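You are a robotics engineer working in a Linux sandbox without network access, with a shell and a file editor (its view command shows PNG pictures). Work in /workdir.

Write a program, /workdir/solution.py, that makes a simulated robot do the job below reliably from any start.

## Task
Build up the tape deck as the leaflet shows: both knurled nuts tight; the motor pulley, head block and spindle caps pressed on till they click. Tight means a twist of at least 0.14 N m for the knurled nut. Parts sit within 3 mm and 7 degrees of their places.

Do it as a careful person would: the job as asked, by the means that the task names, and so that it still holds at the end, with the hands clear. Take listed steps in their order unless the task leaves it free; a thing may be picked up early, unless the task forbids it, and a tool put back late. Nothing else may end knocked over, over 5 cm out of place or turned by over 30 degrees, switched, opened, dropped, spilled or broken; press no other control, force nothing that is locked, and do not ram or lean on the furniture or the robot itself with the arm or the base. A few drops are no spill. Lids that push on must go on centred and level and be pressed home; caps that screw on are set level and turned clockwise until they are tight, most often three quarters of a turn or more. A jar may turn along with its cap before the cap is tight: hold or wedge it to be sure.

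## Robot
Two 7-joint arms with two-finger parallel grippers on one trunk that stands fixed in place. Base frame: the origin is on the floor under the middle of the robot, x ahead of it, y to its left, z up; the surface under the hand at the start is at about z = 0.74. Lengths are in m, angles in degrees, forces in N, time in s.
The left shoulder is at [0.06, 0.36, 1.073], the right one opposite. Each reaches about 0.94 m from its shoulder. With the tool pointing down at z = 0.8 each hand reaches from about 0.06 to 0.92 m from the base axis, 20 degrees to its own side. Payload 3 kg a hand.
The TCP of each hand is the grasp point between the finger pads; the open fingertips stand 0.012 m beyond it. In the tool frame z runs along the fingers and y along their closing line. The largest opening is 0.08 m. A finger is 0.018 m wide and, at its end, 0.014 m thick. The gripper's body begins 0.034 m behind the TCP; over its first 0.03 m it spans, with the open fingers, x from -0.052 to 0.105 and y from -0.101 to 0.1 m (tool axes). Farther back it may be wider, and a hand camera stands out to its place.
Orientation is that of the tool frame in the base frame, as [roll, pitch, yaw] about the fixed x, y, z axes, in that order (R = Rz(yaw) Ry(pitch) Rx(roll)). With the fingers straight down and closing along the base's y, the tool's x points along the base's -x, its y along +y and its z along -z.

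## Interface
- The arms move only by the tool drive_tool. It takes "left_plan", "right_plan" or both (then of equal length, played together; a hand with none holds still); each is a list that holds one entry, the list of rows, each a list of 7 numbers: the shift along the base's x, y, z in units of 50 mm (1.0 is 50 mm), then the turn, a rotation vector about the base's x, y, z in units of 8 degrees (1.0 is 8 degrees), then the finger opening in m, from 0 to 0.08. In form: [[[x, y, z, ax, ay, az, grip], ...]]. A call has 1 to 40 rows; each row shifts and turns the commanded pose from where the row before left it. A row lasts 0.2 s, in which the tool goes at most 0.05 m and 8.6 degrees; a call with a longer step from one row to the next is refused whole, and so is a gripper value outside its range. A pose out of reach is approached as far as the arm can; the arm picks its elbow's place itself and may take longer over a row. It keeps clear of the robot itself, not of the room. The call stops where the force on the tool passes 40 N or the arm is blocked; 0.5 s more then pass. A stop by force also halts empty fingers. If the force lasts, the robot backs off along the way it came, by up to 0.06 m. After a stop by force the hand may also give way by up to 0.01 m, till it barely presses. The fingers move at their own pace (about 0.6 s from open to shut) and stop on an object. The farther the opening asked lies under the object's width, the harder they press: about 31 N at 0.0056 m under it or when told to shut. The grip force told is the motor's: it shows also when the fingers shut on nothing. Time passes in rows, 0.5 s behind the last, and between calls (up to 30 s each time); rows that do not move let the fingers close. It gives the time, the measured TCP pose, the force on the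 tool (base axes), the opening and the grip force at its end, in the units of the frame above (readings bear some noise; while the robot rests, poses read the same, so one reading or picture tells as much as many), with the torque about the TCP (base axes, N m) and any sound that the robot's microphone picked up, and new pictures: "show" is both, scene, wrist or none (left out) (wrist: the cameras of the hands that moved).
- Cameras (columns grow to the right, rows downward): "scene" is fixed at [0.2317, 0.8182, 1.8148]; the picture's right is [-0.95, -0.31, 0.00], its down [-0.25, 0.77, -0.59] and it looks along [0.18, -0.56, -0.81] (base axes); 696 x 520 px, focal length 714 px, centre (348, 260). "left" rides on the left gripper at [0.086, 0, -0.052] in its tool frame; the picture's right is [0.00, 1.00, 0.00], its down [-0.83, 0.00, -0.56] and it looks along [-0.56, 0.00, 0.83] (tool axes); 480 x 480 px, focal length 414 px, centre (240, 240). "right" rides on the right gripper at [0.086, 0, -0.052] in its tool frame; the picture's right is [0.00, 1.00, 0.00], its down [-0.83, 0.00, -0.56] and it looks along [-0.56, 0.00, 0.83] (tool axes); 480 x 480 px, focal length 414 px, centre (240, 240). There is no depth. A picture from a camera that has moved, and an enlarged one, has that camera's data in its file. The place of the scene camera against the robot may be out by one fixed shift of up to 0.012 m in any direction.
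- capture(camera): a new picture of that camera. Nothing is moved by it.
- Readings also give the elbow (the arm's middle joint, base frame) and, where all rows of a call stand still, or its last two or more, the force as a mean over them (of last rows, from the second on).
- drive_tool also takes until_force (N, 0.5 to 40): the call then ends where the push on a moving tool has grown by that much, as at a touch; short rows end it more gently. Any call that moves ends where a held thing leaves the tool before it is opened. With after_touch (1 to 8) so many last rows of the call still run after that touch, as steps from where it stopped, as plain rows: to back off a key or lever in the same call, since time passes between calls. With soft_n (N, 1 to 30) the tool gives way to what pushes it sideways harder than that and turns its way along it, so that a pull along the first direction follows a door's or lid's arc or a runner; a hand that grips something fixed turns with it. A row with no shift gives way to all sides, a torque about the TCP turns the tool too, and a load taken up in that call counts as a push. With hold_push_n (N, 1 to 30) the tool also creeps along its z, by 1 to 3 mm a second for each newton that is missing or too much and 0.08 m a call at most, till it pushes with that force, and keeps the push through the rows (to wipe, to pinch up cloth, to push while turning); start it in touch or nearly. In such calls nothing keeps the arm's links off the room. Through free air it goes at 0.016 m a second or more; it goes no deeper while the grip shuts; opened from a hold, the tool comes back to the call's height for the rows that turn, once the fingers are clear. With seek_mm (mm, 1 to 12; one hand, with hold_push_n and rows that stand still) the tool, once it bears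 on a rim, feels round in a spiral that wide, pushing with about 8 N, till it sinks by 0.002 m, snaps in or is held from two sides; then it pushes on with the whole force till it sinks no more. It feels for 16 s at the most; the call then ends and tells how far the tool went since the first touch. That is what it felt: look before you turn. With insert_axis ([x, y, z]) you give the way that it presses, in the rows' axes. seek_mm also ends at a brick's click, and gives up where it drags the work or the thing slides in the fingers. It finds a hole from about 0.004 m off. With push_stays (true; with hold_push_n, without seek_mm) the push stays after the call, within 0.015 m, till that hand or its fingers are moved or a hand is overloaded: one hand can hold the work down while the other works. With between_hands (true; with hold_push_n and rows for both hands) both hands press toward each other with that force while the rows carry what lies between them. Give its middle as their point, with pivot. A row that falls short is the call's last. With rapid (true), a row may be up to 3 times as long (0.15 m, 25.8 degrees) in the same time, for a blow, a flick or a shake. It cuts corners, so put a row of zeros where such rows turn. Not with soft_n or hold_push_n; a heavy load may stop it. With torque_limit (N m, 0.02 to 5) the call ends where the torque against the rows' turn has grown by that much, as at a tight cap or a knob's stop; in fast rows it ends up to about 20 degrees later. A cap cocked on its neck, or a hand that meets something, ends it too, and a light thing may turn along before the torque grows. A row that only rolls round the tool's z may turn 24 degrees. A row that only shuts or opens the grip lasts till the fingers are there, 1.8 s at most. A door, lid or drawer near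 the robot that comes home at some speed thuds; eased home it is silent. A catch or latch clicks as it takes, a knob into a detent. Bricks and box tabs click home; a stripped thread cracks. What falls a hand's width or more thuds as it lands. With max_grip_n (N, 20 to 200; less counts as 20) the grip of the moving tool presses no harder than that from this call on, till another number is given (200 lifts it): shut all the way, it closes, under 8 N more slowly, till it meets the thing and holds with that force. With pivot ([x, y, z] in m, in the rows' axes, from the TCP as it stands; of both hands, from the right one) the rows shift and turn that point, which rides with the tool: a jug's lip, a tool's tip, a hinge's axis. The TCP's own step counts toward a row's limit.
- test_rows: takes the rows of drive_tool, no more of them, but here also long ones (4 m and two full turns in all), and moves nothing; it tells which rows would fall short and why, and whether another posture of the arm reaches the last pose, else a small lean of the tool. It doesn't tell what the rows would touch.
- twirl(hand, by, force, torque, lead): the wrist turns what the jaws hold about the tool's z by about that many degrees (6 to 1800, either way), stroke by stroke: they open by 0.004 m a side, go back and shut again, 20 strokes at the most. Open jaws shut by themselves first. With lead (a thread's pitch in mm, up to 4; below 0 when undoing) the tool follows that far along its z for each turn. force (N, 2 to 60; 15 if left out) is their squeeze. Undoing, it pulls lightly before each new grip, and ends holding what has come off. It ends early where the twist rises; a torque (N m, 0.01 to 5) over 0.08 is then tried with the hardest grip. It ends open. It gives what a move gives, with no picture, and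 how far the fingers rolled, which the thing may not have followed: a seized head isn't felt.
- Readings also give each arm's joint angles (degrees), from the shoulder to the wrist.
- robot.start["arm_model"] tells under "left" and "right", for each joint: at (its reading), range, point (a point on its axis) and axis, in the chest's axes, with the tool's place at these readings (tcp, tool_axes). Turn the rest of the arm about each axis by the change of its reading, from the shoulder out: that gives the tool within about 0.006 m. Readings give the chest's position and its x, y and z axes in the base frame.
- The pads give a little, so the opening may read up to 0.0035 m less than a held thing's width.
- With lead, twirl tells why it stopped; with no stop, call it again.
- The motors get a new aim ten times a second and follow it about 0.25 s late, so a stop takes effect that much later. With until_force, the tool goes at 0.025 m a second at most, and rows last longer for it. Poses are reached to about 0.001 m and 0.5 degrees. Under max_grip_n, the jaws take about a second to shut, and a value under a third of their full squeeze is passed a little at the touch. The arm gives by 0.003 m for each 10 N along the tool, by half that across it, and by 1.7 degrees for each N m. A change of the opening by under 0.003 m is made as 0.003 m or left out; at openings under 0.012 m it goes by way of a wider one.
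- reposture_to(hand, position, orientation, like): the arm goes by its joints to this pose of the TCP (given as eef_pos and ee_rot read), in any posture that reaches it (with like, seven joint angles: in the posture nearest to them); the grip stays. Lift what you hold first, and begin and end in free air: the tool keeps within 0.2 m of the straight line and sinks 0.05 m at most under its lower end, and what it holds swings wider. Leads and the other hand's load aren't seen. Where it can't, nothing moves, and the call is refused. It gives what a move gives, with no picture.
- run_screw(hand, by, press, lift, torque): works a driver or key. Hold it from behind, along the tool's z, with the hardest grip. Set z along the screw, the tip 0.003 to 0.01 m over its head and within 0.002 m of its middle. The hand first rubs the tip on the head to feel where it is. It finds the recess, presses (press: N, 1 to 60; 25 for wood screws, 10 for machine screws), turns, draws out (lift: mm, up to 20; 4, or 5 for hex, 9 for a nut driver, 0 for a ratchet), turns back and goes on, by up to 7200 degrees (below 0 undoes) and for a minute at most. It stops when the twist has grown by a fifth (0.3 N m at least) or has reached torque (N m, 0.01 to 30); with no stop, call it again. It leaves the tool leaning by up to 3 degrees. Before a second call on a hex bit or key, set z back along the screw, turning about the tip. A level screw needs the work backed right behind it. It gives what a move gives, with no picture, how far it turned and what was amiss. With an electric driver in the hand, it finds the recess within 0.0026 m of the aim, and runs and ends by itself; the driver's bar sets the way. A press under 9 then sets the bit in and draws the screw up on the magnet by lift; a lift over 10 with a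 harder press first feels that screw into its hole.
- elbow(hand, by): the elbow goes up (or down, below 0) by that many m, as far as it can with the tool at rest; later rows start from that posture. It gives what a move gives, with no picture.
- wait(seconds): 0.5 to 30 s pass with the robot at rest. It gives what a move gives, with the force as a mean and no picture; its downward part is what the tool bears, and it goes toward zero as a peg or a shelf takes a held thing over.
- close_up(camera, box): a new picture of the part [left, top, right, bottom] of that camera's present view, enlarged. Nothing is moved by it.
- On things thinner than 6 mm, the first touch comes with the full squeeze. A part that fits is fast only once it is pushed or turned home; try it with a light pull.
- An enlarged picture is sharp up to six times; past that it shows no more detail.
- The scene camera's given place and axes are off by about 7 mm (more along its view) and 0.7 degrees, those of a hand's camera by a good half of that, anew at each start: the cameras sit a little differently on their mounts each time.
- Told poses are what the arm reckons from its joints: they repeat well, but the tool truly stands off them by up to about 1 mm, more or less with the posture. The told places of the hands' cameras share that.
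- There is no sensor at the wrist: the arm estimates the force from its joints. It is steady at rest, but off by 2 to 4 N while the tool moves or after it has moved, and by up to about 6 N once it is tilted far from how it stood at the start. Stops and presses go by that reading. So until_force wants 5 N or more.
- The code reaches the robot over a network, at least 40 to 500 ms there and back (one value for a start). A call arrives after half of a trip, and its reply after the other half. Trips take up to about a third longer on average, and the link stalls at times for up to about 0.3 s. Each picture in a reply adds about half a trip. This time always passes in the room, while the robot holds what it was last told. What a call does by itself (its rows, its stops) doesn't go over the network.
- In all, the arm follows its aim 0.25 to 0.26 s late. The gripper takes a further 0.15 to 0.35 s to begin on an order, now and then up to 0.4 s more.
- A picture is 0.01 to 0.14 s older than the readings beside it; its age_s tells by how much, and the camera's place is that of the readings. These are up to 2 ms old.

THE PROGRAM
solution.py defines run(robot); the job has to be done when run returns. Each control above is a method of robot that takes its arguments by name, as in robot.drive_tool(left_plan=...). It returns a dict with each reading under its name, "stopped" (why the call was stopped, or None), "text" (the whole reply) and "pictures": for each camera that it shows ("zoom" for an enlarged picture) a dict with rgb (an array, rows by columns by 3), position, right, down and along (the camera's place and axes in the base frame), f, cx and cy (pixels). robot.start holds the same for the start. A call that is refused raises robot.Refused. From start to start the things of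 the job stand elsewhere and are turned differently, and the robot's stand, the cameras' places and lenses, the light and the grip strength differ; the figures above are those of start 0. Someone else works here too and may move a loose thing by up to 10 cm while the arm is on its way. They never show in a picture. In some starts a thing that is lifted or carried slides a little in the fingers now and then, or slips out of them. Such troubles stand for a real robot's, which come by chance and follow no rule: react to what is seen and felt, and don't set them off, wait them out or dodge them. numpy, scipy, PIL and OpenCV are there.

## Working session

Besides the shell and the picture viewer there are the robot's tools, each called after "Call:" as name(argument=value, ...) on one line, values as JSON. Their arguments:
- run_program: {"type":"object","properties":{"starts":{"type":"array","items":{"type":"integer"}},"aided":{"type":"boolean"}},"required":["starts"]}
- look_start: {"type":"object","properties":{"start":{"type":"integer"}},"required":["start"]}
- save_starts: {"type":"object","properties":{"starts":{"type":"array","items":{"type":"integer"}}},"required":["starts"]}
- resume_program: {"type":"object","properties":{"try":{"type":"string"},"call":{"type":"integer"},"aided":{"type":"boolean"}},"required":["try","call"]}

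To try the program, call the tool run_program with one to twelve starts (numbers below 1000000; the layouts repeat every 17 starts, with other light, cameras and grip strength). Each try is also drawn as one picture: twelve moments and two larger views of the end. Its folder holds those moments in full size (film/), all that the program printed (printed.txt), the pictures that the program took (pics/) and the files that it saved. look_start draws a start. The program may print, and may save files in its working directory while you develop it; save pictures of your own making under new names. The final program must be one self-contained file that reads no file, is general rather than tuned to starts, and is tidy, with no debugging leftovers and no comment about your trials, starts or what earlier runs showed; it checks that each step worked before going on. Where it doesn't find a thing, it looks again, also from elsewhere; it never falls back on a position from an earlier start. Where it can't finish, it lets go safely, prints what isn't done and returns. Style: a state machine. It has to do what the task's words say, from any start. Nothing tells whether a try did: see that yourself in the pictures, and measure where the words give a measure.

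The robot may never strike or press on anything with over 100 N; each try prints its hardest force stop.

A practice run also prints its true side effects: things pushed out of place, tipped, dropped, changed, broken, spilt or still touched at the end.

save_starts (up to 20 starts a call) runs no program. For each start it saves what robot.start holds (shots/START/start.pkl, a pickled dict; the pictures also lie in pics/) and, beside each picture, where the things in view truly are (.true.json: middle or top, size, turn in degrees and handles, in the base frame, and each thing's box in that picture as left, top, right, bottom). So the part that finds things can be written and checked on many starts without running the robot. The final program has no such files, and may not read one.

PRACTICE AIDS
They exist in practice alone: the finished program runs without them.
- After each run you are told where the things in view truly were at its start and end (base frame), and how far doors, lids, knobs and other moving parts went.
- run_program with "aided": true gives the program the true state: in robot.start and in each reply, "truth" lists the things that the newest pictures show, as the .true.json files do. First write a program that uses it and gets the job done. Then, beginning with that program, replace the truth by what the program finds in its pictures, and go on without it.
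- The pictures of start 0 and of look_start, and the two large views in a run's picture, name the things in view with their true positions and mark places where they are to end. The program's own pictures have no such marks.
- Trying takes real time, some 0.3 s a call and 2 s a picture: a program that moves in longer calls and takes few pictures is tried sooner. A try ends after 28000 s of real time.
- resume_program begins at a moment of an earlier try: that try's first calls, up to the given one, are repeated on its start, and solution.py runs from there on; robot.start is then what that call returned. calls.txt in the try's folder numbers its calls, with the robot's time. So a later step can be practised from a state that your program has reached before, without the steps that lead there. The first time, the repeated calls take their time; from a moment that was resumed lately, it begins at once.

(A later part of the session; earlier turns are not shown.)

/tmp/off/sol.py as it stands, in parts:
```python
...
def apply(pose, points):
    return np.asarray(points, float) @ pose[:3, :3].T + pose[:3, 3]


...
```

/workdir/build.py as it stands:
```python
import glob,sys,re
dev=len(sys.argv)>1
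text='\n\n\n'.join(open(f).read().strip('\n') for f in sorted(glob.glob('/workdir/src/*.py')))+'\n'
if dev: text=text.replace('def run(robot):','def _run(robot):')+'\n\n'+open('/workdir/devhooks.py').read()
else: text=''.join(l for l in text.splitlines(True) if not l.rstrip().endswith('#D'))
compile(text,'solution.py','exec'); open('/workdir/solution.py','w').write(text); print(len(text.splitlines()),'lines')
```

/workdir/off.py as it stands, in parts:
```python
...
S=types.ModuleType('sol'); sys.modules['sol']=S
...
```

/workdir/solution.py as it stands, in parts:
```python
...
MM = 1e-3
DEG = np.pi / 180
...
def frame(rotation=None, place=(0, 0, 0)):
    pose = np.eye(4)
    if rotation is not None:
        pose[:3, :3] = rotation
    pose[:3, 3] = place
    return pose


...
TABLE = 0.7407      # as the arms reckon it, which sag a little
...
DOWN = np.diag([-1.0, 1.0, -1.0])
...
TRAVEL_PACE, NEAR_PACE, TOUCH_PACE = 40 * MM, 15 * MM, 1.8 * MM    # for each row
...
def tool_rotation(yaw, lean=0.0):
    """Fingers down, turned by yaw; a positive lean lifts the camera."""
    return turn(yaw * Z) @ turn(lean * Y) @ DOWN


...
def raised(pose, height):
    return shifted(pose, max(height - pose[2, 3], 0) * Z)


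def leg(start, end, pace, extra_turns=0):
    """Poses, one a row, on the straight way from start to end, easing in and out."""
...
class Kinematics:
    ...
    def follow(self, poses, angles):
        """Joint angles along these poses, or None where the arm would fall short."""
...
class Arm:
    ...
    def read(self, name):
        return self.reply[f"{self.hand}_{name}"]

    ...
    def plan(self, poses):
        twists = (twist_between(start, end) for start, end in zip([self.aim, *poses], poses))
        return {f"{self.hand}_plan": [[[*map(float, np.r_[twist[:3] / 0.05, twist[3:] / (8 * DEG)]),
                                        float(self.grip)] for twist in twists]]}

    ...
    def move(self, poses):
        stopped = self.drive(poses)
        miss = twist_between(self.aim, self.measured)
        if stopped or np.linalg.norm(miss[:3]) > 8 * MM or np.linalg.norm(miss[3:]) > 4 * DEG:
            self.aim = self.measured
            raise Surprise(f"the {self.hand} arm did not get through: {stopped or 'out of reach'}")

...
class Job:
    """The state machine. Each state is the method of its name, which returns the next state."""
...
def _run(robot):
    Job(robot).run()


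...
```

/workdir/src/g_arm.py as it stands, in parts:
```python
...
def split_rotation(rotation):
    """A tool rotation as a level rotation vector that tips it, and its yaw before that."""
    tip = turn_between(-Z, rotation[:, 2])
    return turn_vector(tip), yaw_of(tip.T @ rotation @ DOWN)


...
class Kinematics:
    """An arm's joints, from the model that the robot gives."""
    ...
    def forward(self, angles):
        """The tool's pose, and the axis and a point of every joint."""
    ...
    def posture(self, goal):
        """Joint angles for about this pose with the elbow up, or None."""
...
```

```bash
cd /workdir; grep -v "^    " runs/023_start61/log.txt | grep -n "" | sed -n '/idler wheel/,$p' | head -30; ls runs/023_start61/ck | head -80; cat off.py
```

```text
17:  stock ((head plate [0.44  0.265 0.765] 0 529 False) (reel table [ 0.419 -0.228  0.766] 0 370 False) (reel table [ 0.395 -0.361  0.763] 22 341 False) (flywheel [ 0.324 -0.211  0.775] 0 299 False) (idler wheel [ 0.278 -0.295  0.759] 30 270 False) (head block [0.573 0.231 0.76 ] 0 208 False) (pinch roller [0.385 0.207 0.76 ] 0 202 False) (guide roller [ 0.514 -0.243  0.761] 0 189 False) (guide roller [ 0.38  -0.292  0.76 ] 0 179 False) (knurled nut [0.434 0.202 0.759] 1 157 False) (knurled nut [0.389 0.167 0.759] 1 152 False) (spindle cap [ 0.608 -0.351  0.748] 86 123 False) (motor pulley [ 0.558 -0.158  0.749] 89 110 False) (spindle cap [ 0.302 -0.399  0.748] 87 114 False) (head block [ 0.234 -0.111  0.757] 104 104 True) (knurled nut [0.382 0.291 0.758] 84 54 True) (knurled nut [0.497 0.291 0.757] 89 39 True) (head block [ 0.273 -0.33   0.753] 103 41 True) (reel table [0.76  0.41  0.766] 89 97 True) (head block [0.277 0.163 0.761] 103 38 True) (knurled nut [ 0.704 -0.53   0.751] 152 56 True) (guide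 roller [ 0.734 -0.568  0.754] 34 56 True))
18:CHOOSE t=81 motor pulley left [ 48  -5   8 132   1  52  76]
19:INSPECT t=81 motor pulley left [ 48  -5   8 132   1  52  76]
20:  straighten [ 26. -48. -46. 136. -33.  83.  -4.] [-40. -31.   5. 139.   3.  72. -37.] sweep [16.906  9.34  38.953] True
21:  straightened 2.7 [-38. -31.   3. 139.   2.  72. -36.] [-0.218 -1.006  0.475  5.231 -5.241 -1.732]
22:  straighten [-11.  18.  33. 129. -17.  36.  42.] [ 21.  15.   1. 130.  -1.  35.  30.] sweep [2.858 1.493 7.011] True
23:  straightened 1.8 [ 21.  15.   1. 130.  -1.  35.  31.] [ 0.173  0.176  1.093 -3.458  0.477  1.913]
24:  closer 2 ((0.7351 0.842)) ((motor  89 134) (head b 100 5) (motor  80 -4) (motor  74 -6))
25:  fine [ 558.518 -157.36   749.394] [-0.788 -0.616  0.005] low 0.7571
26:PICK t=130 motor pulley right [  7  16  14 129  -6  35 -55]
27:  grasp right lean -20 yaw 37.99 w 0.0158 0.0198 held [-7.234  0.    12.171] v 10.51
28:  hover 0.8502 0.9638 [-0.632 -0.189  0.654]
29:  bottom 0.8412 0.9658 [ 0.091  0.147 -0.251]
30:  grasped 0.0147 42.8
31:FIT t=145 motor pulley right [  6  27  15 139   6  -4 -26]
32:SET_DOWN t=145 motor pulley right [  6  27  15 139   6  -4 -26]
33:  rest lean 52.5 yaw -90 [ 0.559 -0.283  0.766] tilt 17.24
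34:  straighten [-32.  22.  28. 130.  56.  54.  40.] [ -1.  20.  -5. 130.  66.  62.  35.] sweep [4.509 1.42  7.994] True
35:  straightened 1.8 [ -2.  20.  -4. 129.  65.  62.  35.] [-0.616  0.549  0.654 -0.002  2.125  4.515]
36:  settle [-1.171 -2.3   -2.134] [0.104 0.515 0.212]
37:  settle [ 0.21  -0.307  0.115] [-0.128 -0.16  -0.284]
38:INSPECT t=163 motor pulley right [ -2  29  -2 126  68  59  28]
39:  closer 2 ((0.8471 0.958)) ((motor  0 195) (motor  178 24) (motor  178 24) (motor  20 12))
40:  fine [ 558.583 -277.668  763.719] [-0.003 -0.003  1.   ] low 11.05
41:PICK t=170 motor pulley right [ 16   9  -6 136   1  34  -1]
42:  grasp right lean -9.135e-05 yaw 75 w 0.0158 0.0298 held [ 0.     0.    14.327] v 4.145
43:  hover 0.8729 1 [ 0.3   -0.582  0.415]
44:  bottom 0.8807 0.9999 [-0.139 -0.188  0.154]
45:  grasped 0.0149 42.5
46:FIT t=183 motor pulley right [  6  21   2 135  -2  22 -64]
0000_SURVEY.pkl
0111_CHOOSE.pkl
0111_INSPECT.pkl
0121_PICK.pkl
0129_FIT.pkl
0129_SET_DOWN.pkl
0139_INSPECT.pkl
0145_PICK.pkl
0153_FIT.pkl
0161_PRESS.pkl
0164_RELEASE.pkl
0166_CHECK.pkl
0168_CHOOSE.pkl
0168_INSPECT.pkl
0174_PICK.pkl
0186_FIT.pkl
0193_RELEASE.pkl
0195_CHECK.pkl
0197_CHOOSE.pkl
0197_INSPECT.pkl
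0206_PICK.pkl
0226_RECOVER.pkl
0227_INSPECT.pkl
0233_PICK.pkl
0253_RECOVER.pkl
0254_INSPECT.pkl
0260_PICK.pkl
0280_RECOVER.pkl
0281_INSPECT.pkl
0287_PICK.pkl
0307_RECOVER.pkl
0308_INSPECT.pkl
0314_PICK.pkl
0334_RECOVER.pkl
0335_INSPECT.pkl
0341_PICK.pkl
0361_RECOVER.pkl
0362_INSPECT.pkl
0368_PICK.pkl
0388_RECOVER.pkl
0389_INSPECT.pkl
0395_PICK.pkl
0415_RECOVER.pkl
0416_INSPECT.pkl
0422_PICK.pkl
0442_RECOVER.pkl
0443_INSPECT.pkl
0449_PICK.pkl
0469_RECOVER.pkl
0470_INSPECT.pkl
0476_PICK.pkl
0496_RECOVER.pkl
0497_INSPECT.pkl
0503_PICK.pkl
0523_RECOVER.pkl
0524_INSPECT.pkl
0530_PICK.pkl
0550_RECOVER.pkl
0551_INSPECT.pkl
0557_PICK.pkl
0577_RECOVER.pkl
0578_INSPECT.pkl
0584_PICK.pkl
0604_LEAVE.pkl
# offline helper: load dev solution, checkpoints and pictures
import os,sys,json,glob,types,numpy as np
os.environ['OMP_NUM_THREADS']='1'
from PIL import Image
os.makedirs('/tmp/off',exist_ok=True)
text='\n\n\n'.join(open(f).read().strip('\n') for f in sorted(glob.glob('/workdir/src/*.py')))+'\n'
text=text.replace('def run(robot):','def _run(robot):')+'\n\n'+open('/workdir/devhooks.py').read()
S=types.ModuleType('sol'); sys.modules['sol']=S
cwd=os.getcwd(); os.chdir('/tmp/off'); open('/tmp/off/sol.py','w').write(text); exec(compile(text,'/tmp/off/sol.py','exec'),S.__dict__); os.chdir(cwd)
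S.note=lambda *a: print(' '.join(map(S._fmt,a))); _show=S.show; S.show=lambda *a:None
S._ROBOT.append(None)
def rundir(r): return glob.glob('/workdir/runs/%s*'%r)[0] if not r.startswith('/') else r
def ck(r,name):
    job=S.Job.__new__(S.Job); S.load_checkpoint(glob.glob(rundir(r)+'/ck/%s*'%name)[0],job); return job
def picfiles(r): return sorted((f for f in glob.glob(rundir(r)+'/pics/*.png') if not os.path.basename(f).startswith('000')),key=lambda f:int(os.path.basename(f).split('_')[0]))
def piccalls(r): return [int(l.split()[0]) for l in open(rundir(r)+'/calls.txt') if 'capture' in l or 'close_up' in l]
def picfile(r,call): return dict(zip(piccalls(r),picfiles(r)))[call]
def picture(f):
    d=json.load(open(f[:-4]+'.json')); d['rgb']=np.array(Image.open(f).convert('RGB')); return d
def view(r,call,arm,opening=0.08): return S.View(picture(picfile(r,call)),arm.mount,opening)
def sharp(r,call,arm):
    cs=piccalls(r); i=cs.index(call); ps=[picture(picfile(r,c)) for c in cs[i:i+5]]
    whole=ps[0]; size=480; half=240; rgb=np.zeros((960,960,3),np.uint8)
    for (left,top),p in zip(S.product((0,half),repeat=2),ps[1:]):
        rgb[2*top:2*top+size,2*left:2*left+size]=S.match_tones(p['rgb'],whole['rgb'][top:top+half,left:left+half])
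    return S.View({**whole,'rgb':rgb,**{k:2*whole[k] for k in ('f','cx','cy')}},arm.mount,0.08)
def overlay(v,items):
    import cv2
    im=v.rgb.copy()
    for shape,pose in items:
        t=S.trace(shape,pose,v)
        for p,n in zip(t.pixels,t.normals):
            d=np.array([n[1],-n[0]])*1.5
            cv2.line(im,tuple(((p-d)*16).astype(int)),tuple(((p+d)*16).astype(int)),(0,255,0),1,cv2.LINE_AA,4)
    return im
import pickle,cv2
def oview(r,n):
    d=pickle.load(open(rundir(r)+'/o/%03d.pkl'%n,'rb')); v=S.View.__new__(S.View)
    v.rgb=cv2.imdecode(d['png'],1); v.f=d['f']; v.middle=d['middle']; v.told=d['told']; v.mount=S.Mount(d['error']); v.opening=d['opening']; v._levels={}
    return v,d['pose'],d['kind']
def opics(r,tag):
    "list of (n, state line, checkpoint call)"
    out=[]; st=call=None
    for l in open(rundir(r)+'/log.txt'):
        if l[0].isupper() and ' t=' in l: st=l.strip()
        if l.startswith('    call'): call=int(l.split()[1])
        if l.startswith('    pic') and l.split()[2]==tag: out.append((int(l.split()[1]),st,call))
    return out
```

```bash
cd /workdir; sed -n '207,230p' runs/023_start61/calls.txt | cut -c1-400; cat devhooks.py
```

```text
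207 269.3 s test_rows
208 275.0 s drive_tool
209 275.3 s test_rows
210 275.5 s test_rows
211 275.8 s test_rows
212 276.0 s test_rows
213 276.2 s test_rows
214 276.5 s test_rows
215 276.8 s test_rows
216 277.2 s test_rows
217 277.6 s test_rows
218 277.9 s test_rows
219 278.3 s test_rows
220 278.5 s test_rows
221 278.7 s test_rows
222 278.9 s test_rows
223 279.1 s test_rows
224 279.3 s test_rows
225 279.5 s test_rows
226 279.7 s test_rows
227 281.0 s drive_tool
228 281.5 s test_rows
229 286.4 s drive_tool
230 286.6 s close_up
# dev-only hooks, inserted after the imports by build.py dev
import pickle as _pickle, os as _os, time as _time
np.set_printoptions(precision=3, suppress=True, linewidth=250, legacy='1.25')
_BLANK = np.zeros((480, 480, 3), np.uint8); _log = open('log.txt', 'a', buffering=1); _N = [0, 0]; _ROBOT = []
def _fmt(a):
    if isinstance(a, (float, np.floating)): return '%.4g' % a
    if isinstance(a, (list, tuple)): return '(' + ' '.join(map(_fmt, a)) + ')'
    return str(a)
def note(*a): _log.write(' '.join(map(_fmt, a)) + '\n')
def show(tag, view, shape, pose):
    im = view.rgb.copy(); t = trace(shape, pose, view)
    for p, n in zip(t.pixels, t.normals):
        d = np.array([n[1], -n[0]]) * 1.5
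        cv2.line(im, tuple(((p - d) * 16).astype(int)), tuple(((p + d) * 16).astype(int)), (0, 255, 0), 1, cv2.LINE_AA, 4)
    _N[0] += 1; _os.makedirs('o', exist_ok=True); cv2.imwrite('o/%03d_%s.jpg' % (_N[0], tag), im[..., ::-1]); note('    pic', _N[0], tag)
    _pickle.dump(dict(png=cv2.imencode('.png', view.rgb)[1], f=view.f, middle=view.middle, told=view.told, error=view.mount.error, opening=view.opening, pose=pose, kind=next((k.name for k in (*SMALL_KINDS, PLATE) if k.shape is shape), 'deck')), open('o/%03d.pkl' % _N[0], 'wb'))
def _named():
    return {**{k.name: k for k in (*SMALL_KINDS, PLATE)}, **{'seat%d' % i: s for i, s in enumerate(SEATS)}, 'b0': BOARDS[0], 'b1': BOARDS[1], 'DECK': DECK, 'blank': _BLANK}
class _Counter:
    def __init__(s, robot): s.r = robot; s.start = robot.start; s.Refused = robot.Refused
    def __getattr__(s, name):
        def call(**k):
            _N[1] += 1
            return getattr(s.r, name)(**k)
        return call
class _P(_pickle.Pickler):
    def persistent_id(s, o):
        if isinstance(o, _Counter): return 'robot'
        if isinstance(o, np.ndarray) and o.shape == (480, 480, 3): return 'blank'
        if isinstance(o, type) and o.__module__ == __name__: return 'class:' + o.__name__
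        return s.names.get(id(o))
class _U(_pickle.Unpickler):
    def persistent_load(s, n): return _ROBOT[0] if n == 'robot' else globals()[n[6:]] if n.startswith('class:') else _named()[n]
def checkpoint(job, state):
    _os.makedirs('ck', exist_ok=True); note('    call', _N[1], 'cpu %.0f' % _time.process_time())
    d = dict(job.__dict__); b = d['bench'] = copy(job.bench); b.assembly = None
    for a in job.arms: a.joints._postures.clear(); a.reply = {k: v for k, v in a.reply.items() if k != 'pictures'}
    p = _P(open('ck/%04d_%s.pkl' % (_N[1], state.name), 'wb')); p.names = {id(v): k for k, v in _named().items()}; p.dump(d)
def load_checkpoint(path, job):
    job.__dict__.update(_U(open(path, 'rb')).load()); job.bench.build_up([s for s in SEATS if s not in job.todo])
def run(robot):
    _ROBOT.append(_Counter(robot))
    if robot.start.get('time') == 0: return _run(_ROBOT[0])
    path = open('/workdir/resume.txt').read().strip(); job = Job.__new__(Job); load_checkpoint(path, job)
    _N[1] = int(path.split('/')[-1][:4]); job.run(State[path.split('/')[-1][5:-4]])
```

```bash
cd /workdir; grep -v "^    " runs/023_start67/log.txt | grep -B6 -A2 TROUBLE | cut -c1-200 | head -150
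```

```text
CHOOSE t=1178 guide roller right [ 22  27  24 116 -15  40   8]
INSPECT t=1178 guide roller right [ 22  27  24 116 -15  40   8]
  closer 2 ((0.7874 0.7239)) ((guide  89 155) (knurle 98 17) (knurle 78 6) (guide  54 5))
  fine [ 264.058 -299.779  750.887] [ 0.989 -0.146  0.001] low 2.249
PICK t=1186 guide roller right [   5   -7   12  161    3   25 -152]
  grasp left lean -25 yaw -8.36 w 0.0156 0.0296 held [-9.507  0.    13.958] v 12.97
TROUBLE the left arm finds no way
RECOVER t=1199 guide roller left [-34 -30   0 138   0  72 -34]
INSPECT t=1206 guide roller left [-34 -30   0 138   0  71 -34]
  closer 2 ((0.7828 0.7509)) ((guide  89 159) (knurle 97 17) (guide  54 8) (guide  55 6))
  fine [ 264.083 -299.702  750.99 ] [ 0.989 -0.146  0.001] low 2.355
PICK t=1214 guide roller right [   4   -7   12  161    4   26 -153]
  grasp left lean 50 yaw 171.6 w 0.0156 0.0296 held [ 3.736  0.    17.555] v 12.39
TROUBLE the left arm finds no way
RECOVER t=1229 guide roller left [-34 -30   0 138   0  71 -34]
INSPECT t=1235 guide roller left [-34 -30   0 138   0  71 -34]
--
  hover 0.8868 0.5109 [-1.759 -1.848  0.423]
  bottom 0.8441 0.3624 [-0.55   0.026 -0.425]
  grasped 0.0139 44
FIT t=1274 guide roller left [  43   57   34   80  -13   59 -113]
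SET_DOWN t=1274 guide roller left [  43   57   34   80  -13   59 -113]
  rest lean 52.5 yaw 180 [ 0.299 -0.26   0.766] tilt 17.61
TROUBLE the left arm finds no way
RECOVER t=1274 guide roller left [  43   57   34   80  -13   59 -113]
SET_DOWN t=1284 guide roller left [  41   51   36   81  -11   64 -113]
  rest lean 52.5 yaw -150 [ 0.301 -0.265  0.766] tilt 17.61
TROUBLE the left arm finds no way
RECOVER t=1284 guide roller left [  41   51   36   81  -11   64 -113]
FIT t=1284 guide roller left [  41   51   36   81  -11   64 -113]
SET_DOWN t=1284 guide roller left [  41   51   36   81  -11   64 -113]
  rest lean 52.5 yaw 180 [ 0.299 -0.23   0.766] tilt 17.61
TROUBLE the left arm finds no way
RECOVER t=1284 guide roller left [  41   51   36   81  -11   64 -113]
FIT t=1284 guide roller left [  41   51   36   81  -11   64 -113]
SET_DOWN t=1284 guide roller left [  41   51   36   81  -11   64 -113]
  rest lean 52.5 yaw -150 [ 0.301 -0.235  0.766] tilt 17.61
TROUBLE the left arm finds no way
RECOVER t=1284 guide roller left [  41   51   36   81  -11   64 -113]
SET_DOWN t=1284 guide roller left [  41   51   36   81  -11   64 -113]
  rest lean 52.5 yaw -120 [ 0.304 -0.223  0.766] tilt 17.61
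TROUBLE the left arm finds no way
RECOVER t=1284 guide roller left [  41   51   36   81  -11   64 -113]
FIT t=1284 guide roller left [  41   51   36   81  -11   64 -113]
SET_DOWN t=1284 guide roller left [  41   51   36   81  -11   64 -113]
  rest lean 52.5 yaw 180 [ 0.329 -0.26   0.766] tilt 17.61
TROUBLE the left arm finds no way
RECOVER t=1284 guide roller left [  41   51   36   81  -11   64 -113]
FIT t=1284 guide roller left [  41   51   36   81  -11   64 -113]
SET_DOWN t=1284 guide roller left [  41   51   36   81  -11   64 -113]
  rest lean 52.5 yaw -150 [ 0.331 -0.265  0.766] tilt 17.61
TROUBLE the left arm finds no way
RECOVER t=1284 guide roller left [  41   51   36   81  -11   64 -113]
SET_DOWN t=1284 guide roller left [  41   51   36   81  -11   64 -113]
  rest lean 52.5 yaw 180 [ 0.329 -0.23   0.766] tilt 17.61
TROUBLE the left arm finds no way
RECOVER t=1284 guide roller left [  41   51   36   81  -11   64 -113]
FIT t=1284 guide roller left [  41   51   36   81  -11   64 -113]
SET_DOWN t=1284 guide roller left [  41   51   36   81  -11   64 -113]
  rest lean 52.5 yaw -150 [ 0.331 -0.235  0.766] tilt 17.61
TROUBLE the left arm finds no way
RECOVER t=1284 guide roller left [  41   51   36   81  -11   64 -113]
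FIT t=1284 guide roller left [  41   51   36   81  -11   64 -113]
SET_DOWN t=1284 guide roller left [  41   51   36   81  -11   64 -113]
  rest lean 52.5 yaw -120 [ 0.334 -0.223  0.766] tilt 17.61
TROUBLE the left arm finds no way
RECOVER t=1284 guide roller left [  41   51   36   81  -11   64 -113]
SET_DOWN t=1284 guide roller left [  41   51   36   81  -11   64 -113]
```

```bash
cd /workdir; grep -v "^    " runs/023_start52/log.txt | grep -B4 -A6 TROUBLE | cut -c1-200 | head -90; echo ------;  grep -v "^    " runs/023_start63/log.txt | grep -B14 -A16 TROUBLE | cut -c1-250
```

```text
  closer 2 ((0.6195 0.9998)) ((knurle 90 127) (knurle 89 66) (knurle 30 37) (knurle 53 26))
  fine [324.887 386.69  751.523] [-0.998  0.057 -0.009] low 1.567
PICK t=583 knurled nut left [   3   -8   -9  161   -3   26 -147]
  grasp right lean -25 yaw -3.43 w 0.018 0.032 held [-8.657  0.    13.411] v 12.08
TROUBLE the right arm finds no way
RECOVER t=597 knurled nut right [-39 -30   4 138   2  72 -36]
INSPECT t=602 knurled nut right [-39 -30   4 138   2  72 -36]
  closer 2 ((0.6064 0.9998)) ((knurle 90 122) (knurle 88 63) (knurle 94 32) (knurle 94 32))
  fine [324.63  386.396 751.21 ] [-0.999  0.051 -0.01 ] low 1.247
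PICK t=609 knurled nut left [   0   -7   -6  161   -2   26 -148]
  grasp right lean 55 yaw 177 w 0.018 0.032 held [ 0.027  0.    17.227] v 11.74
TROUBLE the right arm finds no way
RECOVER t=626 knurled nut right [-39 -30   4 138   2  72 -36]
INSPECT t=631 knurled nut right [-39 -30   4 138   2  72 -36]
  closer 2 ((0.6088 0.9999)) ((knurle 90 123) (knurle 88 65) (knurle 94 35) (knurle 94 34))
  fine [324.974 386.648 751.583] [-0.998  0.057 -0.009] low 1.625
PICK t=638 knurled nut left [  -2   -7   -3  161    0   26 -149]
  grasp right lean -25 yaw -4.739 w 0.018 0.028 held [-8.709  0.    13.295] v 10.37
TROUBLE the right arm finds no way
RECOVER t=655 knurled nut right [-39 -30   4 138   2  72 -36]
INSPECT t=660 knurled nut right [-39 -30   4 138   2  72 -36]
  closer 2 ((0.6122 0.9999)) ((knurle 90 124) (knurle 89 63) (knurle 32 38) (knurle 93 32))
  fine [324.756 386.477 751.592] [-0.999  0.05  -0.01 ] low 1.627
PICK t=667 knurled nut left [  -5   -7    0  161    0   25 -150]
  grasp right lean 55 yaw 176.8 w 0.018 0.032 held [ 0.04  -0.    17.218] v 10.21
TROUBLE the right arm finds no way
RECOVER t=683 knurled nut right [-39 -30   4 138   2  72 -36]
INSPECT t=689 knurled nut right [-39 -30   4 138   2  72 -36]
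  closer 2 ((0.6067 0.9997)) ((knurle 90 122) (knurle 88 59) (knurle 93 39) (knurle 94 37))
  fine [324.559 386.438 751.094] [-0.998  0.054 -0.013] low 1.113
PICK t=696 knurled nut left [  -8   -7    3  161    1   26 -150]
  grasp right lean -25 yaw -3.129 w 0.018 0.032 held [-8.656 -0.    13.414] v 9.095
TROUBLE the right arm finds no way
RECOVER t=710 knurled nut right [-39 -30   4 138   2  72 -36]
INSPECT t=716 knurled nut right [-39 -30   4 138   2  72 -36]
  closer 2 ((0.6108 0.9997)) ((knurle 90 124) (knurle 88 62) (knurle 93 35) (knurle 93 33))
  fine [324.869 386.513 751.535] [-0.998  0.062 -0.011] low 1.563
PICK t=723 knurled nut left [ -11   -7    6  161    1   26 -151]
  grasp right lean 55 yaw 176.5 w 0.018 0.032 held [ 0.041  0.    17.217] v 8.686
TROUBLE the right arm finds no way
RECOVER t=740 knurled nut right [-39 -30   4 138   2  72 -36]
INSPECT t=745 knurled nut right [-39 -30   4 138   2  72 -36]
  closer 2 ((0.5961 1)) ((knurle 90 118) (knurle 88 63) (knurle 93 39) (knurle 93 33))
  fine [324.659 386.333 751.31 ] [-0.998  0.061 -0.01 ] low 1.347
PICK t=752 knurled nut left [ -12   -7    7  161    2   26 -152]
  grasp left lean 40 yaw -3.755 w 0.018 0.032 held [-12.694   0.      1.295] v 7.655
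------
  check 0.7936 0.9892 [ 0.214 -0.099  0.512] 0.8539
CHOOSE t=1011 pinch roller left [  -4   49   35   85  -31   54 -158]
INSPECT t=1011 pinch roller left [  -4   49   35   85  -31   54 -158]
  straighten [ -18.   43.   27.   88.  -22.   54. -138.] [  -0.   39.    4.   88.   -3.   52. -148.] sweep [3.423 1.953 8.232] True
  straightened 1.7 [  -1.   39.    4.   89.   -4.   52. -148.] [ 0.604 -0.142 -0.192  0.789 -1.557 -2.465]
  closer 2 ((0.8637 0.9744)) ((pinch  0 218) (pinch  20 68) (pinch  20 68) (pinch  24 54))
  fine [765.634 323.386 760.899] [0. 0. 1.] low 11.26
PICK t=1022 pinch roller left [ 12  40 -11  88   9  53 -65]
  grasp left lean 4.418e-06 yaw -30 w 0.0202 0.0342 held [ 0.  0. 15.] v 4.472
  hover 0.8234 0.9712 [-0.397 -0.347  0.593]
  bottom 0.8219 0.9722 [-0.14   0.114  0.08 ]
  grasped 0.0195 29.9
FIT t=1037 pinch roller left [ 15  48 -15  87  15  46 -35]
  reply left stopped in row 5 (left hand): the held thing left the tool; the commanded pose is now the measured one thud [759.327 310.691 869.91 ] 0
TROUBLE the part has slipped out of the fingers
RECOVER t=1040 pinch roller left [ 18  41 -17  90  14  50 -36]
SURVEY t=1042 pinch roller left [ 18  41 -17  90  14  50 -36]
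  straighten [ 23.  -8. -24. 123.  -3.  98.   1.] [ -7.  -7.   4. 123.  -1.  98.  -2.] sweep [0.917 0.863 1.701] True
  straightened 2 [ -6.  -7.   4. 123.  -1.  98.  -2.] [-0.992 -0.009  0.411  0.    -0.     3.491]
  straighten [-12. -33. -19. 138. -11.  74. -25.] [-39. -31.   4. 139.   2.  72. -36.] sweep [1.975 1.508 5.162] True
  straightened 1.8 [-37. -30.   2. 138.   1.  72. -36.] [ 0.695  0.844 -0.412 -3.477  5.245 -5.227]
calibrated 0.7428 [0.642 0.139 0.741] ()
  stock ((reel table [ 0.724 -0.068  0.765] 0 337 False) (reel table [ 0.647 -0.074  0.765] 0 333 False) (head block [0.514 0.286 0.758] 25 215 False) (pinch roller [0.764 0.321 0.759] 0 198 False) (guide roller [ 0.682 -0.165  0.762] 0 171 False) (g
CHOOSE t=1094 pinch roller right [  9   4  18 111  14  95  25]
INSPECT t=1094 pinch roller right [  9   4  18 111  14  95  25]
  straighten [-14. -32. -17. 139.  -9.  73. -26.] [-35. -31.   1. 139.   0.  72. -35.] sweep [1.06  2.672 3.246] True
  straightened 1.7 [-34. -31.   0. 139.   0.  72. -34.] [ 0.621  2.273  0.608 -0.003  1.745  3.491]
  straighten [-24.  45.  34.  87. -29.  56. -74.] [ -0.  39.   4.  89.  -3.  52. -88.] sweep [ 6.289  3.743 14.374] True
  straightened 2 [ -0.  39.   5.  88.  -4.  52. -88.] [ 1.48   0.387  0.075  3.486 -0.184  4.418]
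  closer 2 ((0.8635 0.889)) ((pinch  0 200) (knurle 149 41) (knurle 147 26) (pinch  21 22))
  fine [763.534 322.178 760.886] [-0.001  0.001  1.   ] low 11.34
```

```bash
cd /workdir; cat build.py; cp solution.py sol_023.py; cat > mkexp.py <<'EOF'
import sys,glob
text='\n\n\n'.join(open(f).read().strip('\n') for f in sorted(glob.glob('/workdir/src/*.py')))+'\n'
text=text.replace('def run(robot):','def _run(robot):')+'\n\n'+open('/workdir/devhooks.py').read().replace('def run(robot):','def _run2(robot):')
open('/workdir/solution.py','w').write(text+'\n\n'+open(sys.argv[1]).read())
EOF
cat > e_self.py <<'EOF'
def run(robot):
    job = Job(robot)
    left, right = job.arms
    print(robot.start["arm_model"]["left"])
    for arm in job.arms:
        arm.move(leg(arm.aim, frame(DOWN, (0.38, arm.side * 0.58, TABLE + 0.4)), TRAVEL_PACE))
    arm = left
    for (x, y, yaw, lean) in ((0.28, -0.295, 180, 31), (0.28,-0.295,-70,0), (0.264,-0.3,-8,-25), (0.264,-0.3,171,50), (0.3,-0.26,180,52), (0.35,-0.3,180,31), (0.35,-0.3,-70,0), (0.42,-0.3,180,31)):
        goal = frame(tool_rotation(yaw * DEG, lean * DEG), (x, y, 0.80))
        for turns in (0, 1, -1):
            top = raised(goal, 0.95)
            via = frame(tool_rotation(-10*DEG), (0.55, 0.25, 0.95))
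            way = leg(arm.aim, via, TRAVEL_PACE) + leg(via, top, TRAVEL_PACE, turns) + leg(top, goal, 25 * MM)
            trail = arm.joints.follow(way, arm.angles)
            if trail is None: continue
            rows = way[::-1][::len(way) // 40 + 1][::-1]
            r = robot.test_rows(**arm.plan(rows))
            print((x, y, yaw, lean), turns, len(rows), np.rint(trail[-1] / DEG), '\n   ', r["text"])
EOF
python mkexp.py e_self.py
```

```text
import glob,sys,re
dev=len(sys.argv)>1
text='\n\n\n'.join(open(f).read().strip('\n') for f in sorted(glob.glob('/workdir/src/*.py')))+'\n'
if dev: text=text.replace('def run(robot):','def _run(robot):')+'\n\n'+open('/workdir/devhooks.py').read()
else: text=''.join(l for l in text.splitlines(True) if not l.rstrip().endswith('#D'))
compile(text,'solution.py','exec'); open('/workdir/solution.py','w').write(text); print(len(text.splitlines()),'lines')
```

Call:
run_program(starts=[61])

```text
start 61: the program ran to its end; ended at 8 s after 10 calls; force stops 0; side effects: none; picture: runs/024_start61/film.png
truly, at the start (base frame, m): tape deck middle [0.45, -0.013, 0.785], turned 35.0 degrees; brass flywheel middle [0.324, -0.211, 0.773], turned -119.0 degrees; idler wheel middle [0.278, -0.296, 0.757], turned -173.0 degrees; reel table middle [0.42, -0.228, 0.763], turned -90.0 degrees; guide roller middle [0.381, -0.292, 0.759], turned -148.0 degrees; reel table middle [0.396, -0.361, 0.762], turned -53.0 degrees; guide roller middle [0.515, -0.243, 0.759], turned -179.0 degrees; head plate middle [0.44, 0.265, 0.775], turned 0.0 degrees; pinch roller middle [0.385, 0.207, 0.759], turned -10.0 degrees; motor pulley middle [0.559, -0.158, 0.748], turned 128.0 degrees; spindle cap middle [0.303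, -0.398, 0.747], turned 80.0 degrees; spindle cap middle [0.608, -0.35, 0.747], turned 82.0 degrees; head block middle [0.575, 0.23, 0.76], turned 64.0 degrees; knurled nut middle [0.435, 0.202, 0.757], turned -134.0 degrees; knurled nut middle [0.389, 0.167, 0.757], turned -169.0 degrees; putty tin middle [0.52, -0.525, 0.757], turned -100.0 degrees
truly, at the end (base frame, m): tape deck middle [0.45, -0.013, 0.785], turned 35.0 degrees; brass flywheel middle [0.324, -0.211, 0.773], turned -119.0 degrees; idler wheel middle [0.278, -0.296, 0.757], turned -173.0 degrees; reel table middle [0.42, -0.228, 0.763], turned -90.0 degrees; guide roller middle [0.381, -0.292, 0.759], turned -148.0 degrees; reel table middle [0.396, -0.361, 0.762], turned -53.0 degrees; guide roller middle [0.515, -0.243, 0.759], turned -179.0 degrees; head plate middle [0.44, 0.265, 0.775], turned 0.0 degrees; pinch roller middle [0.385, 0.207, 0.759], turned -10.0 degrees; motor pulley middle [0.559, -0.158, 0.748], turned 128.0 degrees; spindle cap middle [0.303, -0.398, 0.747], turned 80.0 degrees; spindle cap middle [0.608, -0.35, 0.747], turned 82.0 degrees; head block middle [0.575, 0.23, 0.76], turned 64.0 degrees; knurled nut middle [0.435, 0.202, 0.757], turned -134.0 degrees; knurled nut middle [0.389, 0.167, 0.757], turned -169.0 degrees; putty tin middle [0.52, -0.525, 0.757], turned -100.0 degrees
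{'at': [21.59, -0.24, 6.5, 125.08, 0.02, 55.16, 28.07], 'range': [[-164.0, 164.0], [-99.0, 99.0], [-164.0, 164.0], [6.0, 174.0], [-164.0, 164.0], [-33.0, 179.0], [-209.0, 119.0]], 'point': [[0.06, 0.36, 0.0], [0.06, 0.36, 0.0], [0.0588, 0.3605, 0.316], [0.1316, 0.3216, 0.3163], [0.4512, 0.1511, 0.1647], [0.4512, 0.1511, 0.1647], [0.5289, 0.1097, 0.0577]], 'axis': [[0.0, 0.0, -1.0], [0.368, 0.9298, 0.0], [0.0038, -0.0015, -1.0], [0.4709, 0.8822, 0.0005], [-0.7242, 0.3862, 0.5713], [0.4707, 0.8823, 0.0002], [-0.0001, -0.0002, 1.0]], 'slides': [False, False, False, False, False, False, False], 'tcp': [0.5289, 0.1097, -0.0423], 'tool_axes': [[-1.0, 0.0002, -0.0001], [0.0002, 1.0, 0.0002], [0.0001, 0.0002, -1.0]]}
(0.28, -0.295, 180, 31) 0 23 [ 74.  45.   2.  95. -50.  43. -66.] 
    left hand would fall short: row 19, 20, 21, 22, 23 (row 19: the arm would meet the other arm; short by 0.012 m and 3.0 degrees; no clear posture reaches the last pose from here; it does with the tool turned by [13.0, 0.0, 8.0] degrees about the base axes)
(0.28, -0.295, -70, 0) 0 36 [69. 46.  3. 92. -3. 42.  3.] 
    every row is in reach
(0.264, -0.3, -8, -25) 0 36 [ 76.  44.  -1.  98. -41.  36. 101.] 
    left hand would fall short: row 29, 31, 32, 33, 34, 35, 36 (row 29: the arm would meet the other arm; short by 0.019 m and 1.0 degrees; no clear posture reaches the last pose from here; it does with the tool turned by [-13.0, 2.0, -6.0] degrees about the base axes)
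(0.264, -0.3, 171, 50) 0 24 [ 79.  46.   2.  97. -76.  50. -49.] 
    left hand would fall short: row 19, 20, 21, 22, 23, 24 (row 19: the arm would meet the other arm; short by 0.032 m and 10.0 degrees; no clear posture reaches the last pose from here; it does with the tool turned by [-5.0, 12.0, -8.0] degrees about the base axes)
(0.3, -0.26, 180, 52) 0 23 [ 76.  44.   3. 100. -75.  55. -45.] 
    left hand would fall short: row 18, 19, 20, 21, 22, 23 (row 18: the arm would meet the other arm; short by 0.011 m and 3.0 degrees; another posture of the arm reaches the last pose)
(0.35, -0.3, 180, 31) 0 23 [ 69.  49.   2.  89. -49.  42. -73.] 
    every row is in reach
(0.35, -0.3, -70, 0) 0 35 [64. 51.  3. 83. -3. 47. -2.] 
    every row is in reach
(0.42, -0.3, 180, 31) 0 23 [ 64.  53.   1.  82. -47.  41. -80.] 
    every row is in reach
```

```bash
cd /workdir; cat > e_self.py <<'EOF'
def run(robot):
    job = Job(robot)
    left, right = job.arms
    rng = np.random.default_rng(0); out = []
    for arm in job.arms:
        arm.move(leg(arm.aim, frame(DOWN, (0.38, arm.side * 0.58, TABLE + 0.4)), TRAVEL_PACE))
    for arm in job.arms:
        other = job.arms[arm is left]
        home = arm.aim
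        arm.move(leg(arm.aim, frame(DOWN, (0.5, arm.side * 0.1, TABLE + 0.25)), TRAVEL_PACE))
        n = 0
        while n < 450:
            x, y = rng.uniform(0.22, 0.45) if n < 350 else rng.uniform(0.45, 0.8), rng.uniform(-0.55, 0.55)
            yaw, lean = rng.uniform(-180, 180), rng.choice([0, rng.uniform(-35, 55), rng.uniform(-35, 55), 52.5])
            goal = frame(tool_rotation(yaw * DEG, lean * DEG), (x, y, 0.765))
            top = raised(goal, 0.9)
            if arm.joints.posture(goal) is None or arm.joints.posture(top) is None: continue
            for turns in (0, 1, -1):
                way = leg(arm.aim, top, TRAVEL_PACE, turns) + leg(top, goal, 25 * MM)
                trail = arm.joints.follow(way, arm.angles)
                if trail is not None: break
            else:
                out.append((arm.hand, goal, None, None, 0)); continue
            rows = way[::-1][::len(way) // 14 + 1][::-1]
            try: text = robot.test_rows(**arm.plan(rows))["text"]
            except robot.Refused as e: text = 'REFUSED ' + str(e)
            out.append((arm.hand, goal, trail[-1], text, len(rows))); n += 1
        arm.move(leg(arm.aim, home, TRAVEL_PACE))
    _pickle.dump((out, robot.start["arm_model"], robot.start["chest position"]), open('self.pkl', 'wb'))
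EOF
python mkexp.py e_self.py
```

```text
(no output)
```

Call:
run_program(starts=[61])

```text
start 61: the program ran to its end; ended at 198 s after 906 calls; force stops 0; side effects: none; picture: runs/025_start61/film.png
truly, at the start (base frame, m): tape deck middle [0.45, -0.013, 0.785], turned 35.0 degrees; brass flywheel middle [0.324, -0.211, 0.773], turned -119.0 degrees; idler wheel middle [0.278, -0.296, 0.757], turned -173.0 degrees; reel table middle [0.42, -0.228, 0.763], turned -90.0 degrees; guide roller middle [0.381, -0.292, 0.759], turned -148.0 degrees; reel table middle [0.396, -0.361, 0.762], turned -53.0 degrees; guide roller middle [0.515, -0.243, 0.759], turned -179.0 degrees; head plate middle [0.44, 0.265, 0.775], turned 0.0 degrees; pinch roller middle [0.385, 0.207, 0.759], turned -10.0 degrees; motor pulley middle [0.559, -0.158, 0.748], turned 128.0 degrees; spindle cap middle [0.303, -0.398, 0.747], turned 80.0 degrees; spindle cap middle [0.608, -0.35, 0.747], turned 82.0 degrees; head block middle [0.575, 0.23, 0.76], turned 64.0 degrees; knurled nut middle [0.435, 0.202, 0.757], turned -134.0 degrees; knurled nut middle [0.389, 0.167, 0.757], turned -169.0 degrees; putty tin middle [0.52, -0.525, 0.757], turned -100.0 degrees
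truly, at the end (base frame, m): tape deck middle [0.45, -0.013, 0.785], turned 35.0 degrees; brass flywheel middle [0.324, -0.211, 0.773], turned -119.0 degrees; idler wheel middle [0.278, -0.296, 0.757], turned -173.0 degrees; reel table middle [0.42, -0.228, 0.763], turned -90.0 degrees; guide roller middle [0.381, -0.292, 0.759], turned -148.0 degrees; reel table middle [0.396, -0.361, 0.762], turned -53.0 degrees; guide roller middle [0.515, -0.243, 0.759], turned -179.0 degrees; head plate middle [0.44, 0.265, 0.775], turned 0.0 degrees; pinch roller middle [0.385, 0.207, 0.759], turned -10.0 degrees; motor pulley middle [0.559, -0.158, 0.748], turned 128.0 degrees; spindle cap middle [0.303, -0.398, 0.747], turned 80.0 degrees; spindle cap middle [0.608, -0.35, 0.747], turned 82.0 degrees; head block middle [0.575, 0.23, 0.76], turned 64.0 degrees; knurled nut middle [0.435, 0.202, 0.757], turned -134.0 degrees; knurled nut middle [0.389, 0.167, 0.757], turned -169.0 degrees; putty tin middle [0.52, -0.525, 0.757], turned -100.0 degrees
```

```bash
cd /workdir; cat > u3.py <<'EOF'
from off import *
import re,collections
out,models,chest=pickle.load(open('runs/025_start61/self.pkl','rb'))
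K={h:S.Kinematics(models[h],np.array(chest)) for h in models}
print(len(out), sum(o[2] is None for o in out))
cnt=collections.Counter(); rows=[]
for h,g,q,t,n in out:
    if q is None: continue
    k=K[h]; side=1 if h=='left' else -1
    m=re.search(r'\(row \d+: ([^;)]*)',t); why=m.group(1) if m else t[:30]
    last = m and re.search(r'[ ,]%d \('%n,t) is not None
    cnt[why[:60],bool(last)]+=1
    pose,axes,p=k.forward(q)
    oth=np.array([0.06,-side*0.36]); own=np.array([0.06,side*0.36])
    body=S.apply(g,S.BODY_POINTS)
    rows.append((why,last,h,g,q,t,min(np.linalg.norm(p[i][:2]-oth) for i in (5,6)),np.linalg.norm(body[:,:2]-oth,axis=1).min(),min(p[5][0],p[6][0]),body[:,0].min(),min(np.linalg.norm(p[i][:2]-own) for i in (5,6)),np.linalg.norm(body[:,:2]-own,axis=1).min()))
for k,v in cnt.items(): print(k,v)
for r in sorted(rows,key=lambda r:(r[0],r[6])):
    if r[0].startswith('every'): continue
    g=r[3]; print(r[0][:40],r[1],r[2],g[:2,3],int(S.split_rotation(g[:3,:3])[1]/S.DEG),int(np.arcsin(g[2,0])/S.DEG),np.rint(r[4]/S.DEG),np.array(r[6:]), re.search(r'short by [^;]*',r[5]).group(0) if 'short by' in r[5] else '')
ok=np.array([r[6:] for r in rows if r[0].startswith('every')]); print(np.sort(ok,0)[:8])
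EOF
python u3.py | cut -c1-220
```

```text
920 20
('every row is in reach', False) 872
('the arm would meet the other arm', True) 20
("the arm would meet the robot's body", True) 4
('the arm would meet the other arm', False) 4
the arm would meet the other arm True right [0.227 0.369] 165 52 [ 88.  74.   2.  50. -54.  79. -55.] [0.035 0.027 0.08  0.083 0.691 0.646] short by 0.063 m and 20.0 degrees
the arm would meet the other arm True right [0.247 0.232] 137 52 [ 81.  59.   4.  77. -43.  85. -33.] [0.106 0.081 0.126 0.11  0.641 0.537] short by 0.053 m and 18.0 degrees
the arm would meet the other arm True left [ 0.287 -0.307] -161 52 [ 81.  62.   2.  72. -57.  72. -47.] [0.113 0.087 0.145 0.144 0.651 0.603] short by 0.03 m and 11.0 degrees
the arm would meet the other arm True right [0.225 0.259] 109 41 [ 79.  67.   4.  57. -21.  94. -22.] [0.116 0.071 0.169 0.102 0.688 0.587] short by 0.015 m and 4.0 degrees
the arm would meet the other arm True right [0.243 0.424] -162 14 [  77.   71.    4.   52.  -21.   52. -107.] [0.14  0.113 0.195 0.163 0.694 0.694] short by 0.048 m and 17.0 degrees
the arm would meet the other arm True left [ 0.253 -0.337] -174 26 [ 77.  56.   3.  80. -40.  49. -68.] [0.149 0.086 0.181 0.145 0.634 0.613] short by 0.029 m and 10.0 degrees
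the arm would meet the other arm True right [0.309 0.388] 174 35 [ 77.  71.   2.  54. -45.  59. -72.] [0.151 0.129 0.204 0.186 0.688 0.674] short by 0.021 m and 7.0 degrees
the arm would meet the other arm True right [0.307 0.369] -170 53 [ 79.  63.   0.  73. -74.  51. -57.] [0.151 0.101 0.184 0.161 0.646 0.637] short by 0.007 m and 3.0 degrees
the arm would meet the other arm True right [0.238 0.2  ] 94 52 [ 75.  68.   4.  57. -17. 106. -13.] [0.158 0.103 0.21  0.129 0.661 0.55 ] short by 0.017 m and 5.0 degrees
the arm would meet the other arm True right [0.303 0.222] 144 52 [ 77.  55.   4.  84. -51.  77. -36.] [0.159 0.133 0.174 0.169 0.62  0.536] short by 0.012 m and 5.0 degrees
the arm would meet the other arm True right [0.291 0.227] 107 52 [ 76.  77.   2.  41. -27. 109. -27.] [0.161 0.13  0.218 0.166 0.694 0.585] short by 0.022 m and 7.0 degrees
the arm would meet the other arm True right [0.275 0.274] 169 44 [ 78.  51.   2.  91. -59.  57. -47.] [0.164 0.097 0.164 0.139 0.598 0.561] short by 0.043 m and 16.0 degrees
the arm would meet the other arm True right [0.253 0.401] 29 -17 [ 77.  63.   0.  69. -21.  38.  64.] [0.164 0.077 0.205 0.137 0.66  0.678] short by 0.037 m and 2.0 degrees
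the arm would meet the other arm False left [ 0.226 -0.313] -130 0 [ 70.  50.   7.  90.  -8.  40. -50.] [0.172 0.121 0.211 0.135 0.605 0.599] short by 0.018 m and 3.0 degrees
the arm would meet the other arm True left [ 0.225 -0.305] -105 0 [ 70.  49.   7.  92.  -8.  39. -24.] [0.174 0.086 0.211 0.121 0.597 0.586] short by 0.01 m and 2.0 degrees
the arm would meet the other arm True left [ 0.238 -0.128] -120 52 [ 77.  48.   5.  97. -34.  83. -20.] [0.176 0.146 0.154 0.103 0.573 0.456] short by 0.008 m and 3.0 degrees
the arm would meet the other arm False left [ 0.229 -0.343] -147 -4 [ 70.  55.   7.  82.  -2.  42. -72.] [0.178 0.121 0.222 0.159 0.629 0.617] short by 0.02 m and 5.0 degrees
the arm would meet the other arm True right [0.326 0.219] 147 51 [ 75.  54.   3.  87. -54.  73. -38.] [0.184 0.156 0.197 0.193 0.612 0.539] short by 0.016 m and 6.0 degrees
the arm would meet the other arm True right [0.298 0.189] 149 51 [ 76.  49.   3.  97. -55.  70. -34.] [0.19  0.148 0.172 0.164 0.577 0.499] short by 0.015 m and 6.0 degrees
the arm would meet the other arm True left [ 0.27  -0.159] -99 52 [ 72.  59.   4.  75. -22.  96. -16.] [0.192 0.159 0.227 0.154 0.628 0.522] short by 0.032 m and 10.0 degrees
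the arm would meet the other arm False left [ 0.254 -0.429] -117 -12 [ 72.  71.   6.  52.   5.  47. -47.] [0.193 0.103 0.245 0.158 0.691 0.714] short by 0.01 m and 2.0 degrees
the arm would meet the other arm True left [ 0.255 -0.224] 174 40 [ 77.  41.   1. 110. -74.  40. -45.] [0.193 0.113 0.175 0.124 0.526 0.491] short by 0.016 m and 7.0 degrees
the arm would meet the other arm False left [ 0.32  -0.404] 176 14 [  72.   75.    3.   44.  -20.   57. -100.] [0.203 0.183 0.258 0.239 0.702 0.695] short by 0.008 m and 3.0 degrees
the arm would meet the other arm True left [ 0.354 -0.329] 169 52 [ 74.  57.  -0.  83. -81.  45. -53.] [0.217 0.154 0.237 0.209 0.62  0.613] short by 0.018 m and 8.0 degrees
the arm would meet the robot's body True right [0.266 0.448] -120 52 [ 81.  72. -16.  59. -89.   3. -69.] [0.167 0.093 0.226 0.131 0.673 0.691] short by 0.053 m and 0.0 degrees
the arm would meet the robot's body True left [ 0.277 -0.34 ] 123 52 [ 110.   71.  -45.  102.   -8.  -27. -121.] [0.193 0.09  0.233 0.141 0.528 0.589] short by 0.037 m and 0.0 degrees
the arm would meet the robot's body True left [ 0.224 -0.251] -61 0 [ 71.  42.   4. 106.  -5.  32.  17.] [0.197 0.094 0.206 0.125 0.545 0.526] short by 0.006 m and 0.0 degrees
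the arm would meet the robot's body True left [ 0.241 -0.284] 109 40 [  85.   50.  -13.  116.   -8.  -26. -162.] [0.211 0.096 0.201 0.118 0.469 0.537] short by 0.028 m and 0.0 degrees
[[0.181 0.106 0.151 0.103 0.219 0.112]
 [0.19  0.109 0.154 0.105 0.221 0.133]
 [0.193 0.111 0.156 0.105 0.223 0.139]
 [0.198 0.113 0.161 0.112 0.224 0.139]
 [0.198 0.113 0.171 0.12  0.225 0.139]
 [0.202 0.113 0.173 0.12  0.228 0.139]
 [0.202 0.114 0.175 0.121 0.229 0.144]
 [0.209 0.119 0.176 0.121 0.23  0.144]]
```

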